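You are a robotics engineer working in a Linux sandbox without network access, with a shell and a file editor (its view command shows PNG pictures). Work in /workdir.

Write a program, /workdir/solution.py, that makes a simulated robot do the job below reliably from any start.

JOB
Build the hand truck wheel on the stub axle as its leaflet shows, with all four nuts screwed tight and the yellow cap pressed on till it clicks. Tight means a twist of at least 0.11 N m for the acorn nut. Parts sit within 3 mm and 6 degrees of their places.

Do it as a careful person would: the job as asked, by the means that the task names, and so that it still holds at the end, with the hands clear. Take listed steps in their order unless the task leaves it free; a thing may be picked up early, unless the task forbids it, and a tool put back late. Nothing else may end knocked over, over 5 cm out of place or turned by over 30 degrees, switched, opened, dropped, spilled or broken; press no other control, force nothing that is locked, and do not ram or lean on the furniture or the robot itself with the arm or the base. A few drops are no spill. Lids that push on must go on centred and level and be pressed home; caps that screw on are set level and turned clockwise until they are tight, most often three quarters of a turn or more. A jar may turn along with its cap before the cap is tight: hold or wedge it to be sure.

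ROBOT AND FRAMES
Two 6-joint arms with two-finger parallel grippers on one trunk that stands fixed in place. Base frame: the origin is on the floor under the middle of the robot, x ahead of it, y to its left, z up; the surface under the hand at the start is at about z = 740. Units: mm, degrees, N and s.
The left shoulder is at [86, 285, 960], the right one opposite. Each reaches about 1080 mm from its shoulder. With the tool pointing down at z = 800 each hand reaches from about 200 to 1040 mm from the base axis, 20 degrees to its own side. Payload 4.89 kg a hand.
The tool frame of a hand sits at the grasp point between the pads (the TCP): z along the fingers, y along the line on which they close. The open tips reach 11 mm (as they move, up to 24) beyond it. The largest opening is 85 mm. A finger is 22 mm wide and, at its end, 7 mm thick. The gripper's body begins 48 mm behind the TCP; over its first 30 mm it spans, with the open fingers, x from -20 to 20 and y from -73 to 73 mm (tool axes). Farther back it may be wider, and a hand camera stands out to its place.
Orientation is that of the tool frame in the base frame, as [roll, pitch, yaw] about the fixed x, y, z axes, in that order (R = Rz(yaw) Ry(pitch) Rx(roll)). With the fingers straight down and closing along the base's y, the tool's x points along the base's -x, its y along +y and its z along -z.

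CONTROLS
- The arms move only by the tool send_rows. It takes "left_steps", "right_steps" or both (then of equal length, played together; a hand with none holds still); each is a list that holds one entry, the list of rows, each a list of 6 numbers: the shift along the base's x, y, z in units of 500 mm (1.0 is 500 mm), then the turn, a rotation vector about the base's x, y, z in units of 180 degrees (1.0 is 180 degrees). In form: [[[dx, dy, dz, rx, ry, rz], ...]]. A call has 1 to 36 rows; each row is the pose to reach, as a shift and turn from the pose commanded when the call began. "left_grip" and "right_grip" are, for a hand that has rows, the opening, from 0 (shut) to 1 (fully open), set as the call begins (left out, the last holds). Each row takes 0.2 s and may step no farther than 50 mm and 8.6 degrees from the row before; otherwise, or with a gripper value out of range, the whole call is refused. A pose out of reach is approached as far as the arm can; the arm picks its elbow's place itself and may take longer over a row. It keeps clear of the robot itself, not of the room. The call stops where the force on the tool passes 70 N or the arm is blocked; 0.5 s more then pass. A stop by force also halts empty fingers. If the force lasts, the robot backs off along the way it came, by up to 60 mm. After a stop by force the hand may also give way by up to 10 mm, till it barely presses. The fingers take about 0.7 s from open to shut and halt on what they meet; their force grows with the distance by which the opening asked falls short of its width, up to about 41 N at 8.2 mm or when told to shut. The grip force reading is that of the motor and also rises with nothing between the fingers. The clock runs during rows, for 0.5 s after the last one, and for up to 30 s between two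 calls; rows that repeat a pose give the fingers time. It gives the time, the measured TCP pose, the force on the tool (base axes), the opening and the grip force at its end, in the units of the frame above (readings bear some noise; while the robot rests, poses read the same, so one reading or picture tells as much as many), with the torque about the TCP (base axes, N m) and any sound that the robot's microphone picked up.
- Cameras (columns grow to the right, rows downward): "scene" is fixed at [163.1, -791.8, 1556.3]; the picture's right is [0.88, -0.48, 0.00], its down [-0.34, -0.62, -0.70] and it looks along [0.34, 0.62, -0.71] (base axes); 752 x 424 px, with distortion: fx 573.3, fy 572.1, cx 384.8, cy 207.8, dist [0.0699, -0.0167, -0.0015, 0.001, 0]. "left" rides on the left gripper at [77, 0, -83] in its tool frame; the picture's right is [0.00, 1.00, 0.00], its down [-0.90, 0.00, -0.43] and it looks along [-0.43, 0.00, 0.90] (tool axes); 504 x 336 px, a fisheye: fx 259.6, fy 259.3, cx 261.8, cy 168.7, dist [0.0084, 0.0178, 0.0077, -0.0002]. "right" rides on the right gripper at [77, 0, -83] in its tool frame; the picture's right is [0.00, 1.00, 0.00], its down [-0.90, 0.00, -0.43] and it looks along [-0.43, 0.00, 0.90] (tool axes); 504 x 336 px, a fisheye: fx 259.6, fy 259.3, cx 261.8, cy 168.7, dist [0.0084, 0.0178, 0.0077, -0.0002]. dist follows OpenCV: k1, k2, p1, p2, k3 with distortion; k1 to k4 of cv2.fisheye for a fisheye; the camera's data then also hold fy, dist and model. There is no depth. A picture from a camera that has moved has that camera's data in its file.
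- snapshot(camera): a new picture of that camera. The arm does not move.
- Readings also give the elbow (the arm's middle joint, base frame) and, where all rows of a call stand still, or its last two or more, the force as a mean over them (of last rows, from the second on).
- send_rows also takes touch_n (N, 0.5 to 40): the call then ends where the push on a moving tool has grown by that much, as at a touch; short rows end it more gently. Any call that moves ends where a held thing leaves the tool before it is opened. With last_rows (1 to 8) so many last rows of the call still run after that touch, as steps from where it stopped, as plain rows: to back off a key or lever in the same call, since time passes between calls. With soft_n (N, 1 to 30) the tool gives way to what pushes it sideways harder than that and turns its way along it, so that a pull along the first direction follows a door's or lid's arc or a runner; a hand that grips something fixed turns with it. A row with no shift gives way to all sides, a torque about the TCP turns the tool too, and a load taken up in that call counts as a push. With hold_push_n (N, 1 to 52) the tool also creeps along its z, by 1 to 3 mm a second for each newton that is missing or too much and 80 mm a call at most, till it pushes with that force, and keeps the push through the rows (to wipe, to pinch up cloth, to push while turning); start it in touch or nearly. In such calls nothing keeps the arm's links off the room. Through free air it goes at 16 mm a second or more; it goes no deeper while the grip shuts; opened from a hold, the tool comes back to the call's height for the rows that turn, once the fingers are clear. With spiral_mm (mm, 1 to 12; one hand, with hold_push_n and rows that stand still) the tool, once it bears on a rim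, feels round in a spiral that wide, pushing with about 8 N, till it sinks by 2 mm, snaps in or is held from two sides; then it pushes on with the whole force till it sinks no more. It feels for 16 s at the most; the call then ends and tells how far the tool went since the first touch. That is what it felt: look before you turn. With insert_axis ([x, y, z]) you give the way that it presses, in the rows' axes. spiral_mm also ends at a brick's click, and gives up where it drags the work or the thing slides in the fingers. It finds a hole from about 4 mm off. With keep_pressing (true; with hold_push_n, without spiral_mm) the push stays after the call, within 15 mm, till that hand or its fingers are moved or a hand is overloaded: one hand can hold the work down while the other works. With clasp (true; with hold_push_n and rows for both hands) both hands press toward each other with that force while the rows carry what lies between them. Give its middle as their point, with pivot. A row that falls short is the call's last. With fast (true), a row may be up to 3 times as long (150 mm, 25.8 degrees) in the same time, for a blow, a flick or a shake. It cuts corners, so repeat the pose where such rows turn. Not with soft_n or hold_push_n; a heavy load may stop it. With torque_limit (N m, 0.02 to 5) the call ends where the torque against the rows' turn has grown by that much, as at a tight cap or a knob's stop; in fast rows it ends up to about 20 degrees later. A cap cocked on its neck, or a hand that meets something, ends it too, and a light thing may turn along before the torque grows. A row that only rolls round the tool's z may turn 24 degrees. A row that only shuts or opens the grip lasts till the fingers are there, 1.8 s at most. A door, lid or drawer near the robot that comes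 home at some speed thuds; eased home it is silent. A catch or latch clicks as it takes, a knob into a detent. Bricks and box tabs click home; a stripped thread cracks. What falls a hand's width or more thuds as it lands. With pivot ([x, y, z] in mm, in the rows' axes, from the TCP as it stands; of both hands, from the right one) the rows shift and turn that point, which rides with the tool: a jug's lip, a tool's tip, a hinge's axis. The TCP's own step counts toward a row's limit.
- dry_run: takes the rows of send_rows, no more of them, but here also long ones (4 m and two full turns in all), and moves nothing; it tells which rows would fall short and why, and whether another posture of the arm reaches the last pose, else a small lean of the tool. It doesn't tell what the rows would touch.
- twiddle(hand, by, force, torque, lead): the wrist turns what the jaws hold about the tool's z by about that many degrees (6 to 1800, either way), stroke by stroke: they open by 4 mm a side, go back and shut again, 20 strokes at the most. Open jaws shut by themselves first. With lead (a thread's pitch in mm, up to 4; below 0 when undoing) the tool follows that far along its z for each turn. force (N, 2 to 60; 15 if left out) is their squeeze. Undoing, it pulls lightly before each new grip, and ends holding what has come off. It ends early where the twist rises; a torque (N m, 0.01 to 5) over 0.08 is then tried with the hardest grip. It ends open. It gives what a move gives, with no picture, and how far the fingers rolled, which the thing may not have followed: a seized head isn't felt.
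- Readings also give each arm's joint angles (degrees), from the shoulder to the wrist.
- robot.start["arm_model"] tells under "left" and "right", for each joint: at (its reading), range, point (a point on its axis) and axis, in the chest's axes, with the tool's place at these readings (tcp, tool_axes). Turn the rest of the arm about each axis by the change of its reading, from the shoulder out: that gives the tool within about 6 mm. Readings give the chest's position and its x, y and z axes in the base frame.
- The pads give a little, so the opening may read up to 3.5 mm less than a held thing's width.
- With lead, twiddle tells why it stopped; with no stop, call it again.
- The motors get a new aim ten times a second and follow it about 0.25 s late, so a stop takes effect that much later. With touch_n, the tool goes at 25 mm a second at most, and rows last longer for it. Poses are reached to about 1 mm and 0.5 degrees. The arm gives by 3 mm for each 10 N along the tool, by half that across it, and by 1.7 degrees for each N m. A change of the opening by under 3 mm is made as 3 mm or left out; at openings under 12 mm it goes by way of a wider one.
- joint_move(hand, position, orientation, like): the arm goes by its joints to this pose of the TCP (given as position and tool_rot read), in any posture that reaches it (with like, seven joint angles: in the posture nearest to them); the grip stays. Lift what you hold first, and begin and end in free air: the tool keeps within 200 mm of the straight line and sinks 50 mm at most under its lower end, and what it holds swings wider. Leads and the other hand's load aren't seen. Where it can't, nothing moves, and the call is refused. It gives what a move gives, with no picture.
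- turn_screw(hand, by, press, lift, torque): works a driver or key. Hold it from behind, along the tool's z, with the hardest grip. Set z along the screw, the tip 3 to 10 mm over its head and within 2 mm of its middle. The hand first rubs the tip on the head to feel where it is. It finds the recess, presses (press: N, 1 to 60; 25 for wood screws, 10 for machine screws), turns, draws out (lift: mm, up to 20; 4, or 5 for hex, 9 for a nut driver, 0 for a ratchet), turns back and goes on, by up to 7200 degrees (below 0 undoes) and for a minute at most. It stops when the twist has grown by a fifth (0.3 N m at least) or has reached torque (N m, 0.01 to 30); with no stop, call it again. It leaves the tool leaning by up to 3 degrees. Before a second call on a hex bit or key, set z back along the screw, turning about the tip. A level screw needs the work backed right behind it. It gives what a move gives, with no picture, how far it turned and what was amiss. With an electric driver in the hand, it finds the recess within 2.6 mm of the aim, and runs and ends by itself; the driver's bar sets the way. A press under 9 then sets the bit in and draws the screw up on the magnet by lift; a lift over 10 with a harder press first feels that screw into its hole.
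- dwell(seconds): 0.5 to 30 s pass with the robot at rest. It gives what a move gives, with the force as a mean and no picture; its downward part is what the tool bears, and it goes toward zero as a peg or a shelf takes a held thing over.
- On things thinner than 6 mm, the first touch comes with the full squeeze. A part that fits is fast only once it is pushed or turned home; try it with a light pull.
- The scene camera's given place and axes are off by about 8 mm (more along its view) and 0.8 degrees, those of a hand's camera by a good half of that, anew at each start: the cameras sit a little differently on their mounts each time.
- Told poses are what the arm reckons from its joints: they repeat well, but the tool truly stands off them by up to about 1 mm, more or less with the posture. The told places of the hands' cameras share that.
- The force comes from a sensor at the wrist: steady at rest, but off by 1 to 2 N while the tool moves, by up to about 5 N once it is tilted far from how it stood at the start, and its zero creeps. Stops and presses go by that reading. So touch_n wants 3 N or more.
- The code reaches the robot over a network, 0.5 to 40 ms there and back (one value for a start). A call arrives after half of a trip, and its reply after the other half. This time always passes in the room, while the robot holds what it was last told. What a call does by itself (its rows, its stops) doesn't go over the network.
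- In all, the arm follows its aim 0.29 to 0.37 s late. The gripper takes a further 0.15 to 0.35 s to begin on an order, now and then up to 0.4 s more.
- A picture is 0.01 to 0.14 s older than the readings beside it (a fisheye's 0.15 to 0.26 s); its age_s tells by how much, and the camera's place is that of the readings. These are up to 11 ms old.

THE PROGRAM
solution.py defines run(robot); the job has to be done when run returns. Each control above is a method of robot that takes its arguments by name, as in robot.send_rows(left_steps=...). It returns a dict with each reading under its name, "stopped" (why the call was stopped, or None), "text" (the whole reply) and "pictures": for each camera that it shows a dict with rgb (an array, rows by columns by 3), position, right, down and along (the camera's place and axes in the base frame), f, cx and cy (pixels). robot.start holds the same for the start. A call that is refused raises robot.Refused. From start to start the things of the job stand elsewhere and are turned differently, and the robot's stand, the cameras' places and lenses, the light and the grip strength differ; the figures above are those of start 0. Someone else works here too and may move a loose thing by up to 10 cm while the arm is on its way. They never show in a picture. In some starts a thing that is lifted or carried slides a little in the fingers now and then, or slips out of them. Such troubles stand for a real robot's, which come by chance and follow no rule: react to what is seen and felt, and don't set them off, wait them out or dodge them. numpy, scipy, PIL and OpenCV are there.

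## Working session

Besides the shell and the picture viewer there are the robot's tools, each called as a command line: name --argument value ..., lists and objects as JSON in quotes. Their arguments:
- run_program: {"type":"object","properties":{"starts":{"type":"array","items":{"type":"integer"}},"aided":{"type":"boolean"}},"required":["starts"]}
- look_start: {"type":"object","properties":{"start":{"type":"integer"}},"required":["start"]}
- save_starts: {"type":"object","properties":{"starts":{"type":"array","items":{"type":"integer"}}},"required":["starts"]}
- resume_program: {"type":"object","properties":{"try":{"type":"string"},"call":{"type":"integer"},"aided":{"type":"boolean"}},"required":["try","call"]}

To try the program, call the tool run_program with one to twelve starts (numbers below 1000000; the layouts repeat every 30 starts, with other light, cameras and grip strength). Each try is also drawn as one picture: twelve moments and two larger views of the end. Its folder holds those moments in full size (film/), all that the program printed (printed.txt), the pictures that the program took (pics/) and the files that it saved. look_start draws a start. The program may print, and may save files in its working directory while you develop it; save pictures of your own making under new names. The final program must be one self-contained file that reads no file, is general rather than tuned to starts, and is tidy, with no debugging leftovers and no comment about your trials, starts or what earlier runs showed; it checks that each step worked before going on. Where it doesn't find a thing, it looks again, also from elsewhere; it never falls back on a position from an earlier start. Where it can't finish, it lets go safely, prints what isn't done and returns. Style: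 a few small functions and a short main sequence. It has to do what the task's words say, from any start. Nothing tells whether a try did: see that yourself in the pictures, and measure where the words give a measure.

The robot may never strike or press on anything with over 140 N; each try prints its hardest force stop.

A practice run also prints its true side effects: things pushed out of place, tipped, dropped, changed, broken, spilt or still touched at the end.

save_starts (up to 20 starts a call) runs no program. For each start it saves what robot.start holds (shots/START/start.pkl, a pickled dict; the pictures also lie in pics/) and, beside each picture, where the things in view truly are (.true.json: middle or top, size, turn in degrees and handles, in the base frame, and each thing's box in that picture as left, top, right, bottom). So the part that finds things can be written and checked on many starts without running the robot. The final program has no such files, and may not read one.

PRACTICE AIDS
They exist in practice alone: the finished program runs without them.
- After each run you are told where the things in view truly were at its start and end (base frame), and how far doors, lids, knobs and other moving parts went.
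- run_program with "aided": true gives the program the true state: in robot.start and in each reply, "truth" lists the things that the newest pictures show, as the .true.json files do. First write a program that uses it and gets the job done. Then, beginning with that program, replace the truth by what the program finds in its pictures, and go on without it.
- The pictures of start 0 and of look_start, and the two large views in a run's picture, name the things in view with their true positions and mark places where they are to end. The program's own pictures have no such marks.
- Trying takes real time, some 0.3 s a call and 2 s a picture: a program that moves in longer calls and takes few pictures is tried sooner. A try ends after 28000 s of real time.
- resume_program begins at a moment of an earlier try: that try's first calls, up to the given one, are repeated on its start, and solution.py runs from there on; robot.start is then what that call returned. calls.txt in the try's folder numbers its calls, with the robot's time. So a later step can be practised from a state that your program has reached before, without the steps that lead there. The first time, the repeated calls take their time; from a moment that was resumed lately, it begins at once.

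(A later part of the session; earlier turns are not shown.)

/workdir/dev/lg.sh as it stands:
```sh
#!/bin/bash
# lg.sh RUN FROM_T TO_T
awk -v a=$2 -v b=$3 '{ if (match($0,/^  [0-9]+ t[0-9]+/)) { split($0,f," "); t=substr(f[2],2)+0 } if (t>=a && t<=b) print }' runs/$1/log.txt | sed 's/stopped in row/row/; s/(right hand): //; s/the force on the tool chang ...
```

```bash
cd /workdir && bash dev/lg.sh 034_start81 165 232 230
```

```text
  139 t166 r close_on.lower 8 {'touch_n': 6} p[668.4 100.4 763.9] F[ 0.6 -0.5  2.5] Tz0.03 gap31.9 q[31, 55, 65, 120, 90, 123]   
  140 t167 r close_on.grip 1 {'grip': 0} p[668.2 100.6 764.8] F[-0.6 -0.2  5.1] Tz0.04 gap12.8 q[31, 55, 65, 120, 90, 123]   
  142 t170 r travel 11  p[504.5 130.8 832.7] F[ 0.  -0.2 -0.2] Tz0.0 gap12.8 q[40, 39, 84, 123, 90, 130]   
  143 t172 r travel 1 {'grip': 25} p[504.5 130.7 832.7] F[ 0.  -0.3  0.1] Tz0.01 gap24.9 q[40, 39, 84, 124, 90, 130]   
DROP nut [504.49 125.65 807.83] [([810.0, 268.0, 747.0], 90), ([463.0, 354.0, 747.0], 90), ([505.0, 124.0, 747.0], 90), ([837.0, 195.0, 747.0], 90)]
!!! DROP nut at [504. 126. 808.]
  146 t175 r recover.grip 1 {'grip': 23} p[504.5 130.7 832.7] F[ 0.3 -0.2  0. ] Tz0.01 gap22.0 q[40, 39, 84, 124, 90, 130]   
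  148 t176 r travel 1  p[504.2 130.3 845. ] F[0.1 0.  0.1] Tz-0.01 gap22.0 q[40, 38, 84, 122, 90, 130]   
  149 t179 r travel 12 {'fast': True, 'grip': 85} p[504.3 125.7 930.1] F[ 0.8 -0.5  0.7] Tz0.0 gap85.3 q[40, 32, 80, 112, 90, -5]   
  151 t181 r look_at.spin 4  p[504.2 125.8 930.1] F[ 0.2 -0.2  0.6] Tz0.01 gap85.3 q[40, 32, 79, 112, 90, 85]   
EXAMINE nut [535.49  12.65 777.5 ] 0.56 for nut
  154 t184 r travel 8 {'fast': True, 'grip': 85} p[536.1  12.3 846.3] F[0.2 0.  0.6] Tz0.02 gap85.3 q[30, 31, 96, 127, 90, 75]   
  156 t186 r look_at.spin 4  p[535.7  12.7 846.3] F[ 0.3 -0.6  0.2] Tz0.01 gap85.3 q[30, 31, 96, 127, 90, -15]   
 MEASURE #157 merit 5.0 clarity 0.73 washer c[547.75  17.63 756.59] tilt 90.7 yaw -157.9 dir -178 | err [-117.25   17.63  -14.41] true tilt 0 yaw -22.0
 MEASURE #157 merit 4.0 clarity 0.58 washer c[519.47  16.14 797.73] tilt 34.6 yaw -174.1 dir 9 | err [-145.53   16.14   26.73] true tilt 0 yaw -22.0
 MEASURE #157 merit 11.2 clarity 1.00 nut c[538.86  16.32 784.83] tilt 0.0 yaw 31.8 dir -180 | err [  33.86 -107.68   37.83] true tilt 90 yaw -179.0
 MEASURE #157 merit 6.3 clarity 0.79 nut c[550.48   2.99 746.85] tilt 0.0 yaw 42.6 dir -180 | err [  45.48 -121.01   -0.15] true tilt 90 yaw -179.0
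TAKE nut [538.86  16.32 784.83] aside=True
  159 t191 r travel 8 {'fast': True, 'grip': 32} p[534.3  18.8 825.6] F[0.2 0.  0.5] Tz0.01 gap31.9 q[31, 33, 97, 130, 90, 59]   
  160 t193 r close_on.lower 7 {'touch_n': 6} p[534.7  19.  800.7] F[0.7 0.  0.8] Tz0.01 gap31.9 q[31, 35, 98, 132, 90, 59]   
  161 t194 r close_on.grip 1 {'grip': 0} p[534.7  19.1 800.6] F[1.  0.2 1.1] Tz0.0 gap7.2 q[31, 35, 98, 132, 90, 59]   
  162 t195 r close_on.grip 1 {'grip': 32} p[534.7  19.1 800.6] F[0.4 0.  0.8] Tz0.01 gap31.6 q[31, 35, 98, 132, 90, 59]   
!!! the fingers missed the nut
EXAMINE nut [499.49  50.65 771.5 ] 0.45 for nut
  164 t197 r travel 1  p[534.1  18.6 823.7] F[ 0.2 -0.2  0.2] Tz0.0 gap31.6 q[31, 33, 97, 130, 90, 59]   
  165 t200 r travel 6 {'fast': True, 'grip': 85} p[499.9  50.6 840.2] F[ 0.6 -0.9  0.2] Tz0.0 gap85.3 q[35, 31, 97, 128, 90, 35]   
  167 t201 r look_at.spin 4  p[499.9  50.5 840.1] F[ 0.2 -0.4  0.5] Tz0.01 gap85.3 q[35, 31, 97, 128, 90, -55]   
 MEASURE #168 merit 7.4 clarity 0.91 washer c[507.79  72.76 757.95] tilt 75.6 yaw 19.2 dir -104 | err [-157.21   72.76  -13.05] true tilt 0 yaw -22.0
 MEASURE #168 merit 11.3 clarity 0.99 nut c[499.96  60.15 785.21] tilt 0.0 yaw 34.9 dir -180 | err [ -5.04 -63.85  38.21] true tilt 90 yaw -179.0
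 MEASURE #168 merit 7.5 clarity 0.98 nut c[500.68  56.73 767.4 ] tilt 180.0 yaw 153.1 dir -180 | err [ -4.32 -67.27  20.4 ] true tilt 90 yaw -179.0
TAKE nut [499.96  60.15 785.21] aside=True
  170 t206 r travel 5 {'fast': True, 'grip': 32} p[499.8  60.5 825.8] F[0.1 0.4 0.3] Tz0.02 gap31.9 q[36, 33, 96, 129, 90, -59]   
  171 t208 r close_on.lower 7 {'touch_n': 6} p[499.7  60.2 801.1] F[0.5 0.4 0.9] Tz0.02 gap31.9 q[36, 36, 97, 132, 90, -59]   
  172 t210 r close_on.grip 1 {'grip': 0} p[499.6  60.3 801.1] F[0.3 0.5 1.3] Tz0.01 gap7.5 q[36, 35, 97, 132, 90, -59]   
  173 t211 r close_on.grip 1 {'grip': 32} p[499.7  60.3 801.1] F[0.5 0.  1.1] Tz0.02 gap31.6 q[36, 35, 97, 132, 90, -59]   
!!! the fingers missed the nut
EXAMINE nut [499.96  60.15 785.21] 0.00 for nut
  175 t212 r travel 1  p[500.   60.6 834.7] F[ 0.7 -0.4  0.1] Tz0.0 gap31.6 q[36, 33, 96, 128, 90, -59]   
  176 t214 r travel 7 {'fast': True, 'grip': 85} p[500.   60.5 904.1] F[ 0.3 -0.9  0.7] Tz0.0 gap85.3 q[36, 27, 92, 119, 90, -54]   
  178 t216 r look_at.spin 4  p[499.7  59.5 904.1] F[0.1 0.5 0.3] Tz0.01 gap85.3 q[36, 27, 92, 120, 90, 36]   
 MEASURE #179 merit 4.0 clarity 0.65 washer c[508.48  65.96 746.92] tilt 30.1 yaw 13.2 dir -153 | err [-156.52   65.96  -24.08] true tilt 0 yaw -22.0
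 MEASURE #179 merit 3.8 clarity 0.66 washer c[504.78  66.04 777.18] tilt 83.6 yaw -149.9 dir -21 | err [-160.22   66.04    6.18] true tilt 0 yaw -22.0
 MEASURE #179 merit 11.4 clarity 1.10 nut c[502.81  59.52 780.16] tilt 0.0 yaw 1.1 dir -180 | err [ -2.19 -64.48  33.16] true tilt 90 yaw -179.0
 MEASURE #179 merit 7.9 clarity 0.89 nut c[501.31  58.12 791.88] tilt 0.0 yaw 41.4 dir -180 | err [ -3.69 -65.88  44.88] true tilt 90 yaw -179.0
TAKE nut [502.81  59.52 780.16] aside=True
  181 t222 r travel 8 {'fast': True, 'grip': 32} p[500.5  63.8 821. ] F[ 0.3 -0.5  0.4] Tz0.01 gap32.5 q[36, 34, 95, 129, 90, 95]   
  182 t224 r close_on.lower 7 {'touch_n': 6} p[500.3  63.8 798.2] F[-0.9 -1.1  5.4] Tz0.0 gap32.5 q[36, 36, 96, 132, 90, 95]   
  183 t226 r close_on.grip 1 {'grip': 0} p[500.3  64.2 799. ] F[-1.7 -0.8  8.9] Tz0.02 gap7.2 q[36, 36, 96, 132, 90, 95]   
  184 t227 r close_on.grip 1 {'grip': 32} p[500.2  64.2 798.9] F[ 0.3 -0.4  0.4] Tz0.02 gap32.8 q[36, 36, 96, 132, 90, 95]   
!!! the fingers missed the nut
EXAMINE nut [502.81  59.52 780.16] 0.00 for nut
  186 t229 r travel 1  p[500.  64. 822.] F[ 0.2 -0.1 -0.2] Tz0.0 gap32.8 q[36, 34, 96, 130, 90, 95]   
  187 t231 r travel 6 {'fast': True, 'grip': 85} p[502.2  59.2 849. ] F[ 0.3 -0.2 -0.1] Tz0.01 gap84.7 q[35, 31, 95, 127, 90, 81]   
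  189 t232 r look_at.spin 4  p[502.2  59.3 849. ] F[ 0.1 -0.1 -0.1] Tz0.01 gap84.7 q[35, 31, 95, 127, 90, -10]   
 MEASURE #190 merit 2.6 clarity 0.52 washer c[515.29  63.02 765.25] tilt 93.1 yaw -98.6 dir -41 | err [-149.71   63.02   -5.75] true tilt 0 yaw -22.0
 MEASURE #190 merit 13.6 clarity 1.10 nut c[507.65  58.3  784.  ] tilt 0.0 yaw 31.2 dir -180 | err [  2.65 -65.7   37.  ] true tilt 90 yaw -179.0
 MEASURE #190 merit 7.6 clarity 0.86 nut c[515.66  73.94 750.67] tilt 0.0 yaw 29.9 dir -180 | err [ 10.66 -50.06   3.67] true tilt 90 yaw -179.0
TAKE nut [507.65  58.3  784.  ] aside=True
```

```bash
cd /workdir && bash dev/lg.sh 034_start81 715 1030 200 | grep -v "go.travel\| travel \|spin" | head -70; echo; bash dev/lg.sh 034_start84 465 1990 200 | grep -v "go.travel\| travel \|spin" | grep -v "MEASURE.*\(collar\|nut\|washer\)" | head -120
```

```text
  528 t715 r close_on.lower 7 {'touch_n': 6} p[657.4 179.2 793.2] F[ 0.6 -0.1  0. ] Tz0.01 gap71.9 q[36, 60, 50, 110, 90, -150]   
  529 t717 r close_on.grip 1 {'grip': 0} p[657.4 179.2 793.2] F[ 0.4 -1.6  1.1] Tz-0.01 gap47.3 q[36, 60, 50, 110, 90, -150]   
DROP tire [661.93  28.56 853.14] [([673.0, 57.0, 816.0], 41)]
!!! DROP tire at [662.  29. 853.]
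  535 t724 r recover.grip 1 {'grip': 57} p[663.3 -47.6 906.3] F[ 0.8  0.1 -0.4] Tz0.01 gap56.3 q[21, 34, 80, 115, 90, -160]   
EXAMINE tire [679.93  42.56 751.  ] 0.50 for tire
!!! no tire found
EXAMINE tire [671.93  46.56 751.  ] 0.42 for tire
EXAMINE rim [ 624.37 -327.41  751.  ] 0.94 for tire
!!! no tire found
EXAMINE tire [668.37  20.59 802.  ] 0.90 for tire
EXAMINE tire [669.93  42.56 751.  ] 0.45 for tire
EXAMINE tire [641.93  40.56 751.  ] 0.31 for tire
EXAMINE rim [ 626.37 -327.41  751.  ] 0.95 for tire
!!! no tire found
EXAMINE tire [658.37  22.59 802.  ] 0.86 for tire
EXAMINE tire [628.37  16.49 784.  ] 0.52 for tire
EXAMINE tire [669.93  40.56 751.  ] 0.45 for tire
 MEASURE #738 merit 25.3 clarity 1.12 tire c[644.57  31.23 812.89] tilt 32.7 yaw 114.2 dir -60 | err [ 3.57 -1.77  1.89] true tilt 35 yaw 21.0
 FIT recognise #738 moved [ 1.73 -0.79  0.  ] turned [ 0.    0.   -2.63] len 2500 sharp 0.88 tire c[646.86  30.75 815.95] tilt 32.7 yaw 111.5 dir -63 | err [ 5.86 -2.25  4.95] true tilt 35 yaw 21.0
TAKE tire [646.86  30.75 815.95] aside=False
  741 t995 r close_on.lower 7 {'touch_n': 6} p[708.1  78.4 838.7] F[-1.2 -0.1  0.1] Tz0.01 gap72.5 q[37, 60, 48, 101, 122, 102]   
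  742 t997 r close_on.grip 1 {'grip': 0} p[707.9  78.1 838.5] F[-1.4 -0.5  0.2] Tz-0.06 gap47.6 q[37, 60, 48, 102, 122, 102]   
 FIT aim #745 moved [-1.31 -1.06 -1.49] turned [-0.28  0.81 -0.  ] len 0 sharp 0 tire c[662.66  -1.11 877.25] tilt 1.1 yaw 90.4 dir -155 | err [1.66 4.89 1.25] true tilt 3 yaw 171.0
  746 t1004 r aim 1  p[587.9   0.1 906.7] F[ 0.3  0.1 -4.4] Tz0.0 gap47.6 q[27, 30, 88, 118, 90, -63]   
  747 t1009 r sink.lower 22 {'touch_n': 7} p[588.8   0.5 833. ] F[ 2.5  1.1 -4.8] Tz0.05 gap47.3 q[27, 35, 92, 128, 90, -63] row 22 TOUCH  
  748 t1010 r mount.grip 1 {'grip': 56} p[588.2  -0.2 833.8] F[ 0.4  0.2 -0.4] Tz0.01 gap56.8 q[27, 35, 92, 128, 90, -63]   
 FIT match #752 moved [-0.15 -0.2   0.  ] turned [0.   0.   0.13] len 199 sharp 2.16 (([664.21,   0.39, 773.  ]), (16.7), ([665.0, 0.0, 799.0], 17.0))
 WHEEL #752 True [664.21   0.39 740.  ] yaw 16.7 ([665.0, 0.0, 799.0], 17.0)
 FIT height_over_seat #752 moved [-0.03  1.15 -0.22] turned [-0.85 -0.29  0.  ] len 1167 sharp 1.77 tire c[664.05   1.93 794.77] tilt 0.9 yaw 16.7 dir -71 | err [-0.95  0.93 -0.23] true tilt 0 yaw 173
==== mount (Step(kind='rim', seat=67, entry=85, ledge=0.0, drive=0.0, stud=None),) call 752 t1013 collar[724.  -3.]0.59 collar[604. -18.]0.26 collar[666.  83.]0.54 collar[606.  43.]0.80 collar[644.  7
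EXAMINE rim [ 624.37 -327.41  751.  ] 0.95 for rim
 MEASURE #757 merit 72.8 clarity 1.68 rim c[ 625.6  -329.52  745.98] tilt 0.0 yaw 63.0 dir -180 | err [-0.4   0.48 -0.02] true tilt 0 yaw 63.0
 MEASURE #757 merit 52.9 clarity 1.67 upturned rim c[ 625.66 -329.62  751.72] tilt 0.0 yaw -18.6 dir -180
 FIT recognise #757 moved [-0. -0.  0.] turned [0.   0.   0.01] len 3413 sharp 1.70 rim c[ 625.6  -329.52  746.  ] tilt 0.0 yaw 63.0 dir -180 | err [-0.4   0.48  0.  ] true tilt 0 yaw 63.0
TAKE rim [ 625.6  -329.52  746.  ] aside=False
  760 t1025 r close_on.lower 7 {'touch_n': 6} p[ 626.1 -329.2  765.6] F[0.2 0.8 0. ] Tz0.01 gap67.9 q[-4, 32, 112, 143, 90, -67]   
  761 t1027 r close_on.grip 1 {'grip': 0} p[ 625.5 -329.8  765.5] F[0.7 0.4 0.4] Tz0.03 gap48.4 q[-4, 32, 112, 143, 90, -67]   

  345 t465 r close_on.grip 1 {'grip': 0} p[611.2  66.5 793.5] F[-1.5 -1.7  2.2] Tz0.05 gap44.5 q[31, 45, 80, 125, 90, 62]   
DROP tire [ 564.79 -198.54  853.14] [([563.0, -161.0, 810.0], 34)]
!!! DROP tire at [ 565. -199.  853.]
  351 t472 r recover.grip 1 {'grip': 57} p[ 641.  -198.7  906.5] F[-1.5 -0.3  0.5] Tz-0.01 gap56.0 q[8, 24, 97, 120, 90, 99]   
 WHEEL #354 False [ 564.66 -198.48  740.  ] yaw -0.2 ([565.0, -200.0, 799.0], -1.0)
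 FIT height_over_seat #354 moved [-0.5   0.92 -1.55] turned [ 2.8   0.95 -0.01] len 1148 sharp 0.52 tire c[ 564.59 -198.83  793.41] tilt 3.0 yaw -0.2 dir 109 | err [  1.59 -37.83 -16.59] true tilt 34 
EXAMINE tire [ 568.79 -178.54  802.  ] 0.90 for tire
EXAMINE tire [ 572.79 -158.54  751.  ] 0.48 for tire
!!! no tire found
 FIT match #421 moved [-0.11 -0.3   0.  ] turned [0.   0.   0.24] len 225 sharp 1.17 (([ 564.2 , -199.36,  773.  ]), (-0.3), ([565.0, -200.0, 799.0], 89.0))
 WHEEL #421 True [ 564.2  -199.36  740.  ] yaw -0.3 ([565.0, -200.0, 799.0], -1.0)
 FIT height_over_seat #421 moved [-0.51 -0.8  -2.03] turned [ 1.13 -1.85  0.01] len 1182 sharp 0.56 tire c[ 562.85 -200.67  792.95] tilt 2.2 yaw -0.3 dir 31 | err [ -0.15 -39.67 -17.05] true tilt 34 y
EXAMINE tire [ 578.79 -158.54  751.  ] 0.34 for tire
EXAMINE rim [ 474.31 -645.06  751.  ] 0.94 for tire
!!! no tire found
 WHEEL #483 False [ 564.2  -199.36  740.  ] yaw -0.3 ([565.0, -200.0, 799.0], -1.0)
 FIT height_over_seat #483 moved [-0.17  0.11 -1.02] turned [ 1.32 -0.48 -0.01] len 1150 sharp 0.52 tire c[ 563.81 -199.84  793.97] tilt 1.4 yaw -0.3 dir 70 | err [  0.81 -38.84 -16.03] true tilt 34 y
EXAMINE tire [ 578.79 -158.54  751.  ] 0.35 for tire
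EXAMINE rim [ 474.31 -645.06  751.  ] 0.93 for tire
!!! no tire found
 WHEEL #544 False [ 564.2  -199.36  740.  ] yaw -0.3 ([564.0, -200.0, 799.0], 22.0)
 FIT height_over_seat #544 moved [-0.81 -0.85 -1.86] turned [ 2.47 -3.05 -0.05] len 1191 sharp 0.62 tire c[ 562.01 -201.32  793.08] tilt 3.9 yaw -0.4 dir 39 | err [-35.99 -15.32 -16.92] true tilt 34 y
EXAMINE tire [ 600.2  -183.06  784.  ] 0.70 for tire
EXAMINE tire [ 560.79 -156.54  751.  ] 0.47 for tire
EXAMINE tire [ 600.79 -182.54  751.  ] 0.41 for tire
EXAMINE tire [200.31 178.94 751.  ] 0.31 for tire
EXAMINE rim [ 474.31 -645.06  751.  ] 0.93 for tire
!!! no tire found
 WHEEL #620 False [ 564.2  -199.36  740.  ] yaw -0.3 ([564.0, -200.0, 799.0], 22.0)
 FIT height_over_seat #620 moved [-0.98 -1.38 -1.56] turned [ 2.3  -2.83 -0.03] len 1165 sharp 0.61 tire c[ 561.94 -201.78  793.39] tilt 3.7 yaw -0.4 dir 39 | err [-36.06 -15.78 -16.61] true tilt 34 y
EXAMINE tire [ 580.31 -179.06  790.  ] 0.75 for tire
EXAMINE tire [ 608.79 -190.54  751.  ] 0.44 for tire
 MEASURE #630 merit 30.6 clarity 1.33 tire c[ 596.45 -184.89  811.5 ] tilt 33.3 yaw 19.5 dir -157 | err [-1.55  1.11  1.5 ] true tilt 34 yaw 71.0
 FIT recognise #630 moved [ 3.2  -2.23  0.  ] turned [-0.   -0.    5.77] len 1794 sharp 1.07 tire c[ 599.01 -185.83  816.61] tilt 33.3 yaw 25.3 dir -151 | err [1.01 0.17 6.61] true tilt 34 yaw 71.0
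TAKE tire [ 599.01 -185.83  816.61] aside=False
  633 t839 r close_on.lower 7 {'touch_n': 6} p[ 648.8 -245.6  839.3] F[ 0.4  1.  -0.2] Tz0.04 gap72.0 q[8, 44, 72, 84, 101, 163]   
  634 t841 r close_on.grip 1 {'grip': 0} p[ 649.1 -245.3  839.8] F[ 1.5 -0.1  2.7] Tz0.01 gap0.0 q[8, 44, 72, 84, 101, 163] row 1 the held thing left the tool; the commanded   
  635 t842 r close_on.grip 1 {'grip': 72} p[ 649.  -245.2  839.7] F[0.4 0.1 0.9] Tz-0.04 gap72.5 q[8, 44, 72, 84, 101, 163]   
!!! the fingers missed the tire
 WHEEL #639 False [ 564.2  -199.36  740.  ] yaw -0.3 ([564.0, -200.0, 799.0], 16.0)
 FIT height_over_seat #639 moved [1.85 0.42 4.96] turned [-0.54 -4.16 -0.  ] len 1156 sharp 0.60 tire c[ 564.16 -198.69  799.89] tilt 4.2 yaw -0.3 dir -7 | err [-28.84  -6.69 -11.11] true tilt 36 yaw 
EXAMINE tire [ 599.01 -185.83  816.61] 0.00 for tire
EXAMINE tire [ 585.01 -247.83  751.  ] 0.47 for tire
EXAMINE tire [ 599.01 -177.83  751.  ] 0.37 for tire
EXAMINE tire [ 583.01 -161.83  751.  ] 0.23 for tire
EXAMINE tire [ 204.31 -237.06  751.  ] 0.31 for tire
EXAMINE rim [ 474.31 -645.06  751.  ] 0.92 for tire
!!! no tire found
 WHEEL #723 False [ 564.2  -199.36  740.  ] yaw -0.3 ([564.0, -200.0, 799.0], 16.0)
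 FIT height_over_seat #723 moved [ 0.63 -0.68 -1.77] turned [ 2.7  -4.79 -0.04] len 1172 sharp 0.72 tire c[ 562.65 -201.26  793.11] tilt 5.5 yaw -0.4 dir 29 | err [-30.35  -9.26 -17.89] true tilt 36 y
EXAMINE tire [ 602.69 -189.56  784.  ] 0.66 for tire
EXAMINE tire [ 587.01 -163.83  751.  ] 0.18 for tire
EXAMINE tire [196.31 168.94 751.  ] 0.28 for tire
EXAMINE rim [ 474.31 -645.06  751.  ] 0.94 for tire
!!! no tire found
 WHEEL #794 False [ 564.2  -199.36  740.  ] yaw -0.3 ([564.0, -200.0, 799.0], 16.0)
 FIT height_over_seat #794 moved [-0.01  0.75 -2.18] turned [-2.28 -2.9   0.03] len 1184 sharp 0.51 tire c[ 562.87 -197.58  792.77] tilt 3.7 yaw -0.2 dir -38 | err [-30.13  -5.58 -18.23] true tilt 36 
EXAMINE tire [ 594.31 -193.06  751.  ] 0.66 for tire
EXAMINE tire [ 586.31 -165.06  751.  ] 0.31 for tire
EXAMINE tire [ 570.31 -247.06  751.  ] 0.30 for tire
EXAMINE tire [ 208.31 -163.06  751.  ] 0.24 for tire
EXAMINE rim [ 474.31 -645.06  751.  ] 0.93 for tire
!!! no tire found
 WHEEL #870 False [ 564.2  -199.36  740.  ] yaw -0.3 ([564.0, -200.0, 799.0], 16.0)
 FIT height_over_seat #870 moved [ 0.53 -0.35 -1.43] turned [ 2.5  -4.5  -0.06] len 1192 sharp 0.67 tire c[ 562.68 -200.84  793.47] tilt 5.2 yaw -0.4 dir 29 | err [-30.32  -8.84 -17.53] true tilt 36 y
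EXAMINE tire [ 596.31 -191.06  766.  ] 0.79 for tire
EXAMINE tire [ 590.31 -159.06  751.  ] 0.30 for tire
EXAMINE rim [ 474.31 -645.06  751.  ] 0.93 for tire
!!! no tire found
 WHEEL #935 False [ 564.2  -199.36  740.  ] yaw -0.3 ([564.0, -200.0, 799.0], 16.0)
 FIT height_over_seat #935 moved [2.05 0.17 3.43] turned [-0.67 -4.64  0.07] len 1138 sharp 0.57 tire c[ 564.15 -198.88  798.35] tilt 4.7 yaw -0.2 dir -8 | err [-28.85  -6.88 -12.65] true tilt 36 yaw 
EXAMINE tire [ 594.31 -195.06  751.  ] 0.28 for tire
EXAMINE tire [ 600.31 -235.06  751.  ] 0.39 for tire
EXAMINE rim [ 474.31 -645.06  751.  ] 0.91 for tire
!!! no tire found
 WHEEL #1002 False [ 564.2  -199.36  740.  ] yaw -0.3 ([564.0, -200.0, 799.0], 16.0)
 FIT height_over_seat #1002 moved [-0.29  0.62 -2.96] turned [-1.97 -2.41  0.02] len 1198 sharp 0.53 tire c[ 562.81 -197.84  792.  ] tilt 3.1 yaw -0.2 dir -39 | err [-30.19  -5.84 -19.  ] true tilt 36
EXAMINE tire [ 598.31 -183.06  751.  ] 0.29 for tire
EXAMINE rim [ 474.31 -645.06  751.  ] 0.93 for tire
!!! no tire found
 WHEEL #1063 False [ 564.2  -199.36  740.  ] yaw -0.3 ([564.0, -200.0, 799.0], 16.0)
 FIT height_over_seat #1063 moved [-0.24  0.95 -2.44] turned [-1.98 -2.46  0.02] len 1198 sharp 0.55 tire c[ 562.84 -197.51  792.52] tilt 3.2 yaw -0.2 dir -39 | err [-30.16  -5.51 -18.48] true tilt 36
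EXAMINE tire [ 588.31 -193.06  790.  ] 0.79 for tire
EXAMINE tire [ 586.31 -167.06  751.  ] 0.33 for tire
EXAMINE tire [ 198.31 -227.06  751.  ] 0.18 for tire
EXAMINE tire [218.31 224.94 751.  ] 0.21 for tire
EXAMINE rim [ 472.31 -645.06  751.  ] 0.93 for tire
!!! no tire found
 WHEEL #1140 False [ 564.2  -199.36  740.  ] yaw -0.3 ([564.0, -200.0, 799.0], 16.0)
 FIT height_over_seat #1140 moved [1.64 0.06 5.24] turned [-2.03 -4.75  0.08] len 1165 sharp 0.58 tire c[ 563.69 -198.38  800.13] tilt 5.2 yaw -0.1 dir -23 | err [-29.31  -6.38 -10.87] true tilt 36 ya
EXAMINE tire [ 600.69 -192.56  784.  ] 0.77 for tire
EXAMINE tire [ 598.31 -163.06  751.  ] 0.39 for tire
EXAMINE tire [ 592.31 -195.06  751.  ] 0.28 for tire
EXAMINE tire [ 204.31 -243.06  751.  ] 0.31 for tire
EXAMINE tire [218.31 230.94 751.  ] 0.21 for tire
EXAMINE rim [ 474.31 -645.06  751.  ] 0.94 for tire
!!! no tire found
 WHEEL #1225 False [ 564.2  -199.36  740.  ] yaw -0.3 ([565.0, -199.0, 799.0], 21.0)
 FIT height_over_seat #1225 moved [-0.78  0.29 -5.83] turned [-1.65 -0.8  -0.  ] len 1179 sharp 0.61 tire c[ 563.06 -198.32  789.16] tilt 1.8 yaw -0.3 dir -64 | err [-37.94 -17.32 -20.84] true tilt 34
EXAMINE tire [ 604.31 -193.06  751.  ] 0.54 for tire
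EXAMINE tire [ 592.31 -155.06  751.  ] 0.21 for tire
EXAMINE tire [ 218.31 -105.06  751.  ] 0.22 for tire
EXAMINE rim [ 474.31 -643.06  751.  ] 0.93 for tire
!!! no tire found
 WHEEL #1297 False [ 564.2  -199.36  740.  ] yaw -0.3 ([565.0, -199.0, 799.0], 21.0)
 FIT height_over_seat #1297 moved [-0.45  0.2  -5.49] turned [-1.87 -1.22 -0.  ] len 1183 sharp 0.62 tire c[ 563.2  -198.31  789.49] tilt 2.2 yaw -0.3 dir -57 | err [-37.8  -17.31 -20.51] true tilt 34
EXAMINE tire [ 596.31 -177.06  751.  ] 0.37 for tire
 MEASURE #1302 merit 39.8 clarity 1.39 tire c[ 600.04 -182.13  811.31] tilt 33.5 yaw 13.7 dir -156 | err [-0.96 -1.13  1.31] true tilt 34 yaw 78.0
 FIT recognise #1302 moved [-0.64 -1.18  0.  ] turned [ 0.   -0.   -7.59] len 2560 sharp 0.93 tire c[ 600.06 -185.09  816.92] tilt 33.5 yaw 6.1 dir -164 | err [-0.94 -4.09  6.92] true tilt 34 yaw 78.0
TAKE tire [ 600.06 -185.09  816.92] aside=False
  1305 t1711 r close_on.lower 7 {'touch_n': 6} p[ 593.  -108.7  840.3] F[-0.5  0.3 -0.5] Tz-0.02 gap72.5 q[18, 44, 70, 81, 89, 1]   
  1306 t1713 r close_on.grip 1 {'grip': 0} p[ 592.7 -108.3  840.5] F[-0.9  0.8  2.2] Tz-0.04 gap42.5 q[18, 45, 70, 81, 89, 1]   
  1307 t1714 r close_on.grip 1 {'grip': 72} p[ 592.5 -108.1  839.2] F[-0.4  0.3 -0.4] Tz-0.01 gap72.8 q[18, 45, 70, 81, 89, 1]   
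!!! the fingers missed the tire
 WHEEL #1311 False [ 564.2  -199.36  740.  ] yaw -0.3 ([565.0, -200.0, 799.0], 22.0)
 FIT height_over_seat #1311 moved [-1.26  0.94 -3.61] turned [-0.74 -0.69  0.01] len 1156 sharp 0.59 tire c[ 562.63 -198.08  791.39] tilt 1.0 yaw -0.3 dir -47 | err [-38.37 -16.08 -18.61] true tilt 34
EXAMINE tire [ 600.06 -185.09  816.92] 0.00 for tire
EXAMINE tire [ 602.06 -191.09  751.  ] 0.59 for tire
EXAMINE tire [ 582.06 -147.09  751.  ] 0.37 for tire
EXAMINE tire [ 210.31 -279.06  751.  ] 0.26 for tire
```

```bash
cd /workdir && for r in 020_start49 021_start30 025_start69 025_start73 028_start114 028_start98 034_start77 034_start69 027_start84 026_start69; do echo == $r; grep -A40 "tire slipped\|^DROP tire" runs/$r/log.txt | grep "tire" | grep "!!!\|MEASURE\|DROP\|FIT height\|FIT is_on" | head -4 | cut -c1-190; done
```

```text
== 020_start49
!!! the tire slipped out of the fingers
 FIT is_on #367 moved [-0.54  2.58  4.13] turned [3.69 5.46 0.  ] len 1245 sharp 0.76 tire c[ 567.02 -148.75  798.96] tilt 6.6 yaw -0.1 dir 146 | err [-16.98 -15.75  25.96] true tilt 5 yaw 1
 MEASURE #377 merit 46.2 sharp 2.26 tire c[ 582.81 -131.24  772.35] tilt 4.2 yaw -179.5 dir -136 | err [-1.19  1.76 -0.65] true tilt 5 yaw 134.0
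!!! the tire slipped out of the fingers
== 021_start30
!!! the tire slipped out of the fingers
 MEASURE #200 merit 40.0 sharp 1.79 tire c[639.87  97.35 766.19] tilt 0.0 yaw -0.1 dir -180 | err [0.87 1.35 0.19] true tilt 0 yaw -115.0
 FIT is_on #214 moved [-0.39 -0.14  0.57] turned [-1.65 -0.7   0.  ] len 1126 sharp 1.73 tire c[564.65 -99.12 795.56] tilt 1.8 yaw -0.2 dir -67 | err [0.65 1.88 0.56] true tilt 0 yaw -145.0
== 025_start69
!!! the tire slipped out of the fingers
 FIT is_on #318 moved [ 0.23 -0.12 -7.71] turned [0.02 0.08 0.  ] len 1180 sharp 0.96 tire c[ 715.56 -100.35  787.29] tilt 0.1 yaw -0.4 dir 164 | err [ -30.44 -184.35   21.29] true tilt 0 ya
 MEASURE #328 merit 59.7 clarity 1.63 tire c[745.78  84.11 765.28] tilt 0.0 yaw 0.5 dir -180 | err [-0.22  0.11 -0.72] true tilt 0 yaw 171.0
 FIT is_on #342 moved [-0.51  0.08  0.06] turned [-0.96 -1.07  0.  ] len 1154 sharp 1.84 tire c[714.27 -99.77 795.06] tilt 1.4 yaw -0.4 dir -42 | err [-0.73  0.23  0.06] true tilt 0 yaw -175
== 025_start73
!!! the tire slipped out of the fingers
 FIT is_on #294 moved [ 0.07 -0.06 -7.6 ] turned [0.24 0.32 0.  ] len 1193 sharp 0.98 tire c[ 565.14 -149.72  787.4 ] tilt 0.4 yaw -0.9 dir 143 | err [  17.14 -165.72   21.4 ] true tilt 0 ya
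 MEASURE #304 merit 57.8 clarity 1.61 tire c[546.98  15.9  765.66] tilt 0.0 yaw 0.3 dir -180 | err [-1.02 -0.1  -0.34] true tilt 0 yaw 143.0
 FIT is_on #318 moved [-0.23  0.39  0.11] turned [-0.06 -0.89  0.  ] len 1142 sharp 1.90 tire c[ 563.82 -149.38  795.11] tilt 0.9 yaw -1.0 dir -4 | err [-1.18 -0.38  0.11] true tilt 0 yaw 81
== 028_start114
!!! the tire slipped out of the fingers
 FIT is_on #264 moved [ 0.02 -0.44 -6.45] turned [ 1.    0.87 -0.  ] len 1176 sharp 0.89 tire c[ 565.53 -201.02  788.54] tilt 1.3 yaw 0.3 dir 131 | err [   9.53 -175.02   22.54] true tilt 0 
 MEASURE #274 merit 70.6 clarity 1.79 tire c[555.4  -26.21 766.01] tilt 0.0 yaw 0.6 dir -180 | err [-0.6  -0.21  0.01] true tilt 0 yaw 178.0
 MEASURE #274 merit 69.8 clarity 1.77 tire c[555.42 -26.21 765.96] tilt 0.0 yaw 3.1 dir -180 | err [-0.58 -0.21 -0.04] true tilt 0 yaw 178.0
== 028_start98
!!! the tire slipped out of the fingers
 FIT is_on #241 moved [ 0.25  0.52 -7.9 ] turned [ 1.13  0.9  -0.  ] len 1165 sharp 0.91 tire c[565.43  -0.53 787.09] tilt 1.4 yaw 0.0 dir 128 | err [ -13.57 -199.53   21.09] true tilt 0 yaw
 MEASURE #251 merit 91.8 clarity 2.03 tire c[577.84 198.44 766.03] tilt 0.0 yaw -1.1 dir -180 | err [-1.16 -0.56  0.03] true tilt 0 yaw 84.0
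 MEASURE #251 merit 93.2 clarity 2.04 tire c[577.85 198.46 765.99] tilt 0.0 yaw -1.6 dir -180 | err [-1.15 -0.54 -0.01] true tilt 0 yaw 84.0
== 034_start77
!!! the tire slipped out of the fingers
 MEASURE #313 merit 92.9 clarity 2.03 tire c[678.3  144.69 766.18] tilt 0.0 yaw 0.1 dir -180 | err [-0.7  -0.31  0.18] true tilt 0 yaw -20.0
 MEASURE #313 merit 90.7 clarity 2.01 tire c[678.28 144.69 766.13] tilt 0.0 yaw 1.0 dir -180 | err [-0.72 -0.31  0.13] true tilt 0 yaw -20.0
 FIT height_over_seat #327 moved [-0.96  0.35  0.11] turned [-0.06 -0.63 -0.  ] len 1144 sharp 2.21 tire c[713.02 -99.54 795.11] tilt 0.6 yaw -0.0 dir -6 | err [-0.98  0.46  0.11] true tilt 
== 034_start69
DROP tire [723.51 -44.51 853.26] [([720.0, 22.0, 799.0], 25)]
!!! DROP tire at [724. -45. 853.]
 MEASURE #223 merit 71.3 clarity 1.83 tire c[720.84  19.88 799.63] tilt 23.4 yaw 57.9 dir -95 | err [ 0.84 -2.12  0.63] true tilt 25 yaw -179.0
 FIT height_over_seat #237 moved [-0.27  0.27 -0.07] turned [-0.97 -0.95  0.  ] len 1166 sharp 1.89 tire c[714.61 -99.68 794.92] tilt 1.4 yaw 0.2 dir -46 | err [-0.39  0.32 -0.08] true tilt 
== 027_start84
!!! the tire slipped out of the fingers
 FIT is_on #549 moved [ 0.42  0.72 -7.19] turned [ 0.2  -1.01  0.  ] len 1163 sharp 0.81 tire c[ 564.78 -198.88  787.81] tilt 1.0 yaw -0.5 dir 11 | err [ -13.22 -203.88   21.81] true tilt 0 
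 MEASURE #559 merit 48.9 clarity 1.48 tire c[577.98   5.88 765.72] tilt 0.0 yaw 1.5 dir -180 | err [-0.02  0.88 -0.28] true tilt 0 yaw -178.0
 MEASURE #559 merit 49.1 clarity 1.48 tire c[577.99   5.9  765.67] tilt 0.0 yaw -0.4 dir -180 | err [-0.01  0.9  -0.33] true tilt 0 yaw -178.0
== 026_start69
!!! the tire slipped out of the fingers
 FIT is_on #259 moved [-0.28 -0.57 -8.09] turned [-0.92  0.49 -0.  ] len 1180 sharp 0.95 tire c[ 714.93 -100.22  786.9 ] tilt 1.0 yaw -0.2 dir -118 | err [ -26.07 -293.22   20.9 ] true tilt 
 MEASURE #269 merit 81.6 clarity 1.87 tire c[740.79 191.91 765.84] tilt 0.0 yaw 0.5 dir -180 | err [-0.21 -1.09 -0.16] true tilt 0 yaw 169.0
 MEASURE #269 merit 80.9 clarity 1.86 tire c[740.79 191.9  765.8 ] tilt 0.0 yaw -3.8 dir -180 | err [-0.21 -1.1  -0.2 ] true tilt 0 yaw 169.0
```

```bash
cd /workdir && bash dev/lg.sh 034_start84 2790 3140 215 | grep -v "go.travel\|spin" | grep -v "MEASURE.*\(collar\|nut\)" | head -70
```

```text
  1951 t2792 r travel 19  p[ 615.  -286.2  874.4] F[ 0.  -2.8 -0.8] Tz0.1 gap0.0 q[0, 17, 120, 154, 89, 122] row 13 the held thing left the tool; the commanded thud 
!!! the washer slipped out of the fingers
  1952 t2793 r recover.grip 1 {'grip': 42} p[ 615.  -286.2  874.5] F[-0.2 -2.6 -0.7] Tz0.1 gap42.5 q[0, 17, 120, 154, 89, 122]   
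  1954 t2798 r travel 18 {'fast': True, 'grip': 85} p[ 620.7 -287.2  930. ] F[-0.6 -1.9 -1.7] Tz0.0 gap85.2 q[0, 17, 103, 120, 90, -135]   
EXAMINE washer [ 579.37 -218.24  843.5 ] 0.33 for washer
  1959 t2803 r travel 6 {'fast': True, 'grip': 85} p[ 578.8 -218.2  919.6] F[ 0.1 -2.  -0.7] Tz0.0 gap85.2 q[7, 15, 107, 122, 90, -38]   
 MEASURE #1962 merit 10.2 clarity 1.03 washer c[ 572.8  -213.12  850.78] tilt 94.4 yaw -70.6 dir -35 | err [  1.8   86.88 109.78] true tilt 180 yaw -29.0
EXAMINE washer [ 572.57 -299.04  751.  ] 0.83 for washer
  1964 t2809 r travel 9 {'fast': True, 'grip': 85} p[ 572.7 -299.1  877.3] F[-0.6 -1.8 -1.3] Tz-0.01 gap85.2 q[-2, 15, 115, 130, 90, -46]   
 MEASURE #1967 merit 18.2 clarity 1.26 washer c[ 570.39 -299.48  741.46] tilt 0.0 yaw 0.0 dir -180 | err [-0.61  0.52  0.46] true tilt 180 yaw -29.0
 MEASURE #1967 merit 3.9 clarity 0.67 washer c[ 562.57 -304.43  772.26] tilt 91.2 yaw -175.3 dir -129 | err [-8.43 -4.43 31.26] true tilt 180 yaw -29.0
EXAMINE washer [ 605.37 -264.24  819.5 ] 0.24 for washer
  1969 t2814 r travel 9 {'fast': True, 'grip': 85} p[ 605.5 -264.1  895.8] F[-0.8 -2.6  0.1] Tz-0.01 gap85.2 q[2, 18, 107, 125, 90, -42]   
EXAMINE nut [ 786.57 -409.04  751.  ] 0.31 for washer
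  1974 t2820 r travel 12 {'fast': True, 'grip': 85} p[ 760.6 -409.2  823.4] F[-1.5 -2.7 -0.8] Tz0.16 gap85.2 q[-12, 35, 102, 157, 86, -11]   
 MEASURE #1977 merit 5.3 clarity 0.74 washer c[ 788.91 -410.35  754.55] tilt 89.7 yaw 84.8 dir -91 | err [ 217.91 -110.35   13.55] true tilt 180 yaw -29.0
EXAMINE nut [ 786.57 -297.04  751.  ] 0.34 for washer
  1979 t2823 r travel 1  p[ 760.5 -408.9  835.4] F[-0.7 -1.7 -0.6] Tz0.08 gap85.2 q[-12, 34, 102, 156, 86, -101]   
  1980 t2826 r travel 9 {'fast': True, 'grip': 85} p[ 760.3 -296.6  822.5] F[-0.8 -2.9 -0.4] Tz0.16 gap85.2 q[-1, 36, 100, 157, 90, -1]   
 MEASURE #1983 merit 3.1 clarity 0.57 washer c[ 784.72 -294.44  750.62] tilt 44.8 yaw 2.6 dir -179 | err [213.72   5.56   9.62] true tilt 180 yaw -29.0
  1985 t2831 r travel 14 {'fast': True} p[ 449.7 -520.1 1100.3] F[-0.2 -2.6 -1.6] Tz0.0 gap85.2 q[-34, -15, 109, 94, 90, -34]   
  1987 t2834 l travel 12 {'fast': True, 'grip': 85} p[ 492.3  150.6 1039.9] F[ 0.2 -0.2 -0.9] Tz0.05 gap85.2 q[14, 7, 96, 92, 85, 24]   
  1990 t2837 l travel 8 {'fast': True, 'grip': 85} p[ 654.9   95.5 1039.7] F[ 1.3 -0.7 -0.6] Tz0.03 gap85.2 q[17, 20, 85, 114, 90, 0]   
  1993 t2840 l travel 14 {'fast': True} p[ 449.8  519.3 1099.5] F[ 1.1 -0.3 -0.7] Tz0.03 gap85.2 q[-34, -15, 110, 94, 90, -34]   
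  1995 t2842 r travel 6 {'fast': True, 'grip': 85} p[ 492.7 -562.7 1039.7] F[ 0.3 -2.2 -0.2] Tz-0.08 gap85.2 q[-33, 1, 102, 91, 93, -16]   
  1998 t2845 r travel 8 {'fast': True, 'grip': 85} p[ 654.5 -537.7 1040.3] F[-0.8 -2.4 -0.3] Tz0.06 gap85.2 q[-26, 10, 97, 117, 86, -21]   
  2001 t2848 r travel 12 {'fast': True, 'grip': 85} p[ 491.6 -237.  1040. ] F[-0.8 -1.6 -0.8] Tz-0.07 gap85.2 q[4, 1, 102, 92, 86, 23]   
  2004 t2850 r travel 8 {'fast': True, 'grip': 85} p[ 654.9 -173.6 1040.1] F[-1.  -2.2 -0.8] Tz0.04 gap85.2 q[10, 15, 91, 116, 90, -2]   
  2007 t2856 r travel 12 {'fast': True, 'grip': 85} p[ 670.4 -113.8  889. ] F[ 0.2 -1.6 -1. ] Tz-0.07 gap85.2 q[18, 42, 67, 91, 99, 155]   
  2012 t2861 r travel 9 {'fast': True, 'grip': 85} p[447.1 -61.2 862.8] F[-0.5 -2.2 -2.1] Tz0.22 gap85.2 q[45, 24, 116, 140, 130, 90]   
  2017 t2866 r travel 11 {'fast': True, 'grip': 85} p[ 494.5 -344.6  863.1] F[-1.  -2.9  0.6] Tz-0.18 gap85.2 q[-28, 9, 129, 117, 55, -125]   
  2022 t2872 r travel 12 {'fast': True, 'grip': 85} p[ 681.1 -336.4  862.4] F[-0.6 -2.2 -0.6] Tz-0.27 gap85.2 q[-13, 42, 74, 81, 70, -154]   
  2027 t2876 r travel 1  p[ 681.  -336.4  875.6] F[-1.5 -1.6 -0.3] Tz-0.29 gap85.2 q[-13, 41, 73, 79, 70, -64]   
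  2028 t2878 r travel 9 {'fast': True, 'grip': 85} p[ 564.1 -199.1  930.7] F[ 0.6 -2.6 -0.7] Tz0.0 gap85.2 q[10, 13, 108, 121, 90, -80]   
!!! no washer found
EXAMINE nut [ 588.86 -226.63  849.4 ] 1.00 for washer
  2033 t2883 r travel 9 {'fast': True, 'grip': 85} p[ 589.2 -226.8  925.6] F[-0.3 -2.7 -0.5] Tz-0.02 gap85.2 q[6, 15, 106, 121, 90, 96]   
 MEASURE #2036 merit 4.6 clarity 0.68 washer c[ 590.36 -222.25  847.43] tilt 91.7 yaw -46.9 dir -59 | err [ 19.36  77.75 106.43] true tilt 180 yaw -29.0
EXAMINE washer [ 597.11 -138.26  825.5 ] 0.19 for washer
  2038 t2888 r travel 9 {'fast': True, 'grip': 85} p[ 597.3 -138.3  902.2] F[ 0.  -1.7 -1. ] Tz0.0 gap85.2 q[15, 22, 100, 122, 90, 105]   
EXAMINE washer [ 527.11 -134.26  819.5 ] 0.20 for washer
  2043 t2894 r travel 6 {'fast': True, 'grip': 85} p[ 526.7 -134.1  895.8] F[ 0.  -2.4 -1.1] Tz0.0 gap85.2 q[17, 16, 110, 126, 90, 17]   
EXAMINE washer [ 523.11 -262.26  819.5 ] 0.22 for washer
  2048 t2899 r travel 9 {'fast': True, 'grip': 85} p[ 523.5 -262.2  895.9] F[-0.6 -2.  -1.1] Tz0.0 gap85.2 q[3, 8, 120, 128, 90, 3]   
EXAMINE washer [ 569.11 -300.26  751.  ] 0.91 for washer
  2053 t2904 r travel 7 {'fast': True, 'grip': 85} p[ 569.3 -300.3  877.5] F[ 0.5 -1.1  0.2] Tz-0.01 gap85.2 q[-2, 14, 116, 130, 90, -47]   
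 MEASURE #2056 merit 18.7 clarity 1.28 washer c[ 570.24 -299.14  741.49] tilt 0.0 yaw 0.0 dir -180 | err [-0.76  0.86  0.49] true tilt 180 yaw -29.0
 MEASURE #2056 merit 3.7 clarity 0.64 washer c[ 559.73 -307.32  779.35] tilt 94.3 yaw -87.0 dir -139 | err [-11.27  -7.32  38.35] true tilt 180 yaw -29.0
 FIT recognise #2056 moved [ 0.   -0.01  0.  ] turned [0. 0. 0.] len 434 sharp 1.37 washer c[ 570.24 -299.15  741.5 ] tilt 0.0 yaw 0.0 dir -180 | err [-0.76  0.85  0.5 ] true tilt 180 yaw -29.0
TAKE washer [ 570.24 -299.15  741.5 ] aside=False
  2058 t2911 r travel 7 {'fast': True, 'grip': 51} p[ 570.1 -343.2  825.3] F[-0.3 -3.8 -0.6] Tz-0.07 gap51.2 q[-20, 20, 120, 130, 62, -112]   
  2059 t2915 r close_on.lower 16 {'touch_n': 6} p[ 570.4 -308.4  765. ] F[-1.2 -2.7 -0.3] Tz-0.13 gap51.2 q[-16, 29, 122, 142, 62, -108]   
  2060 t2916 r close_on.grip 1 {'grip': 0} p[ 570.8 -309.6  767.9] F[-0.7 -5.6  8.2] Tz-0.08 gap0.0 q[-16, 28, 122, 142, 62, -108]   
  2061 t2918 r close_on.grip 1 {'grip': 51} p[ 570.8 -309.8  768.3] F[-0.6 -2.9  0. ] Tz-0.09 gap51.5 q[-16, 28, 122, 141, 62, -108]   
!!! the fingers missed the washer
EXAMINE washer [ 570.24 -299.15  741.5 ] 0.00 for washer
  2062 t2920 r travel 2  p[ 570.2 -343.2  825.1] F[-0.7 -2.6 -0.2] Tz-0.1 gap51.5 q[-20, 20, 120, 130, 62, -112]   
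  2064 t2921 r travel 1  p[ 569.9 -343.   840.5] F[-0.4 -2.7 -0.8] Tz-0.08 gap51.5 q[-20, 19, 120, 128, 62, -112]   
  2065 t2923 r travel 7 {'fast': True, 'grip': 85} p[ 570.1 -299.3  868.2] F[-0.6 -2.5 -0.5] Tz-0.01 gap85.2 q[-2, 15, 116, 132, 90, -47]   
 MEASURE #2068 merit 9.5 clarity 0.98 washer c[ 569.45 -290.11  741.9 ] tilt 16.1 yaw 57.9 dir -120 | err [-0.55  0.89  0.9 ] true tilt 180 yaw -43.0
EXAMINE cap [ 658.31 -477.06  751.  ] 0.96 for washer
  2070 t2930 r travel 16 {'fast': True, 'grip': 85} p[ 658.1 -477.5  827.2] F[-0.5 -1.4  0. ] Tz-0.01 gap85.2 q[-18, 28, 105, 133, 90, 72]   
 MEASURE #2073 merit 3.8 clarity 0.60 washer c[ 656.2  -479.38  751.29] tilt 44.6 yaw 75.8 dir -103 | err [  86.2  -188.38   10.29] true tilt 180 yaw -43.0
EXAMINE collar [ 506.31 -247.06  751.  ] 0.39 for washer
  2075 t2935 r travel 10 {'fast': True, 'grip': 85} p[ 506.6 -328.1  847.8] F[-1.1 -2.7 -0.4] Tz-0.17 gap85.2 q[-26, 13, 129, 122, 54, -122]   
 MEASURE #2078 merit 3.1 clarity 0.56 washer c[ 517.46 -227.25  851.55] tilt 52.2 yaw -146.2 dir 35 | err [-52.54  63.75 110.55] true tilt 180 yaw -43.0
EXAMINE collar [ 638.31 -183.06  751.  ] 0.63 for washer
  2080 t2940 r travel 1  p[ 506.4 -328.2  853.7] F[-0.1 -2.6  0. ] Tz-0.08 gap85.2 q[-26, 12, 129, 121, 54, -32]   
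  2081 t2942 r travel 9 {'fast': True, 'grip': 85} p[ 638.5 -182.4  877.4] F[-0.1 -2.1 -0.5] Tz-0.01 gap85.2 q[10, 26, 98, 124, 90, -35]   
 MEASURE #2084 merit 3.4 clarity 0.64 washer c[ 635.37 -190.07  754.28] tilt 86.8 yaw 36.0 dir -151 | err [ 65.37 100.93  13.28] true tilt 180 yaw -43.0
```

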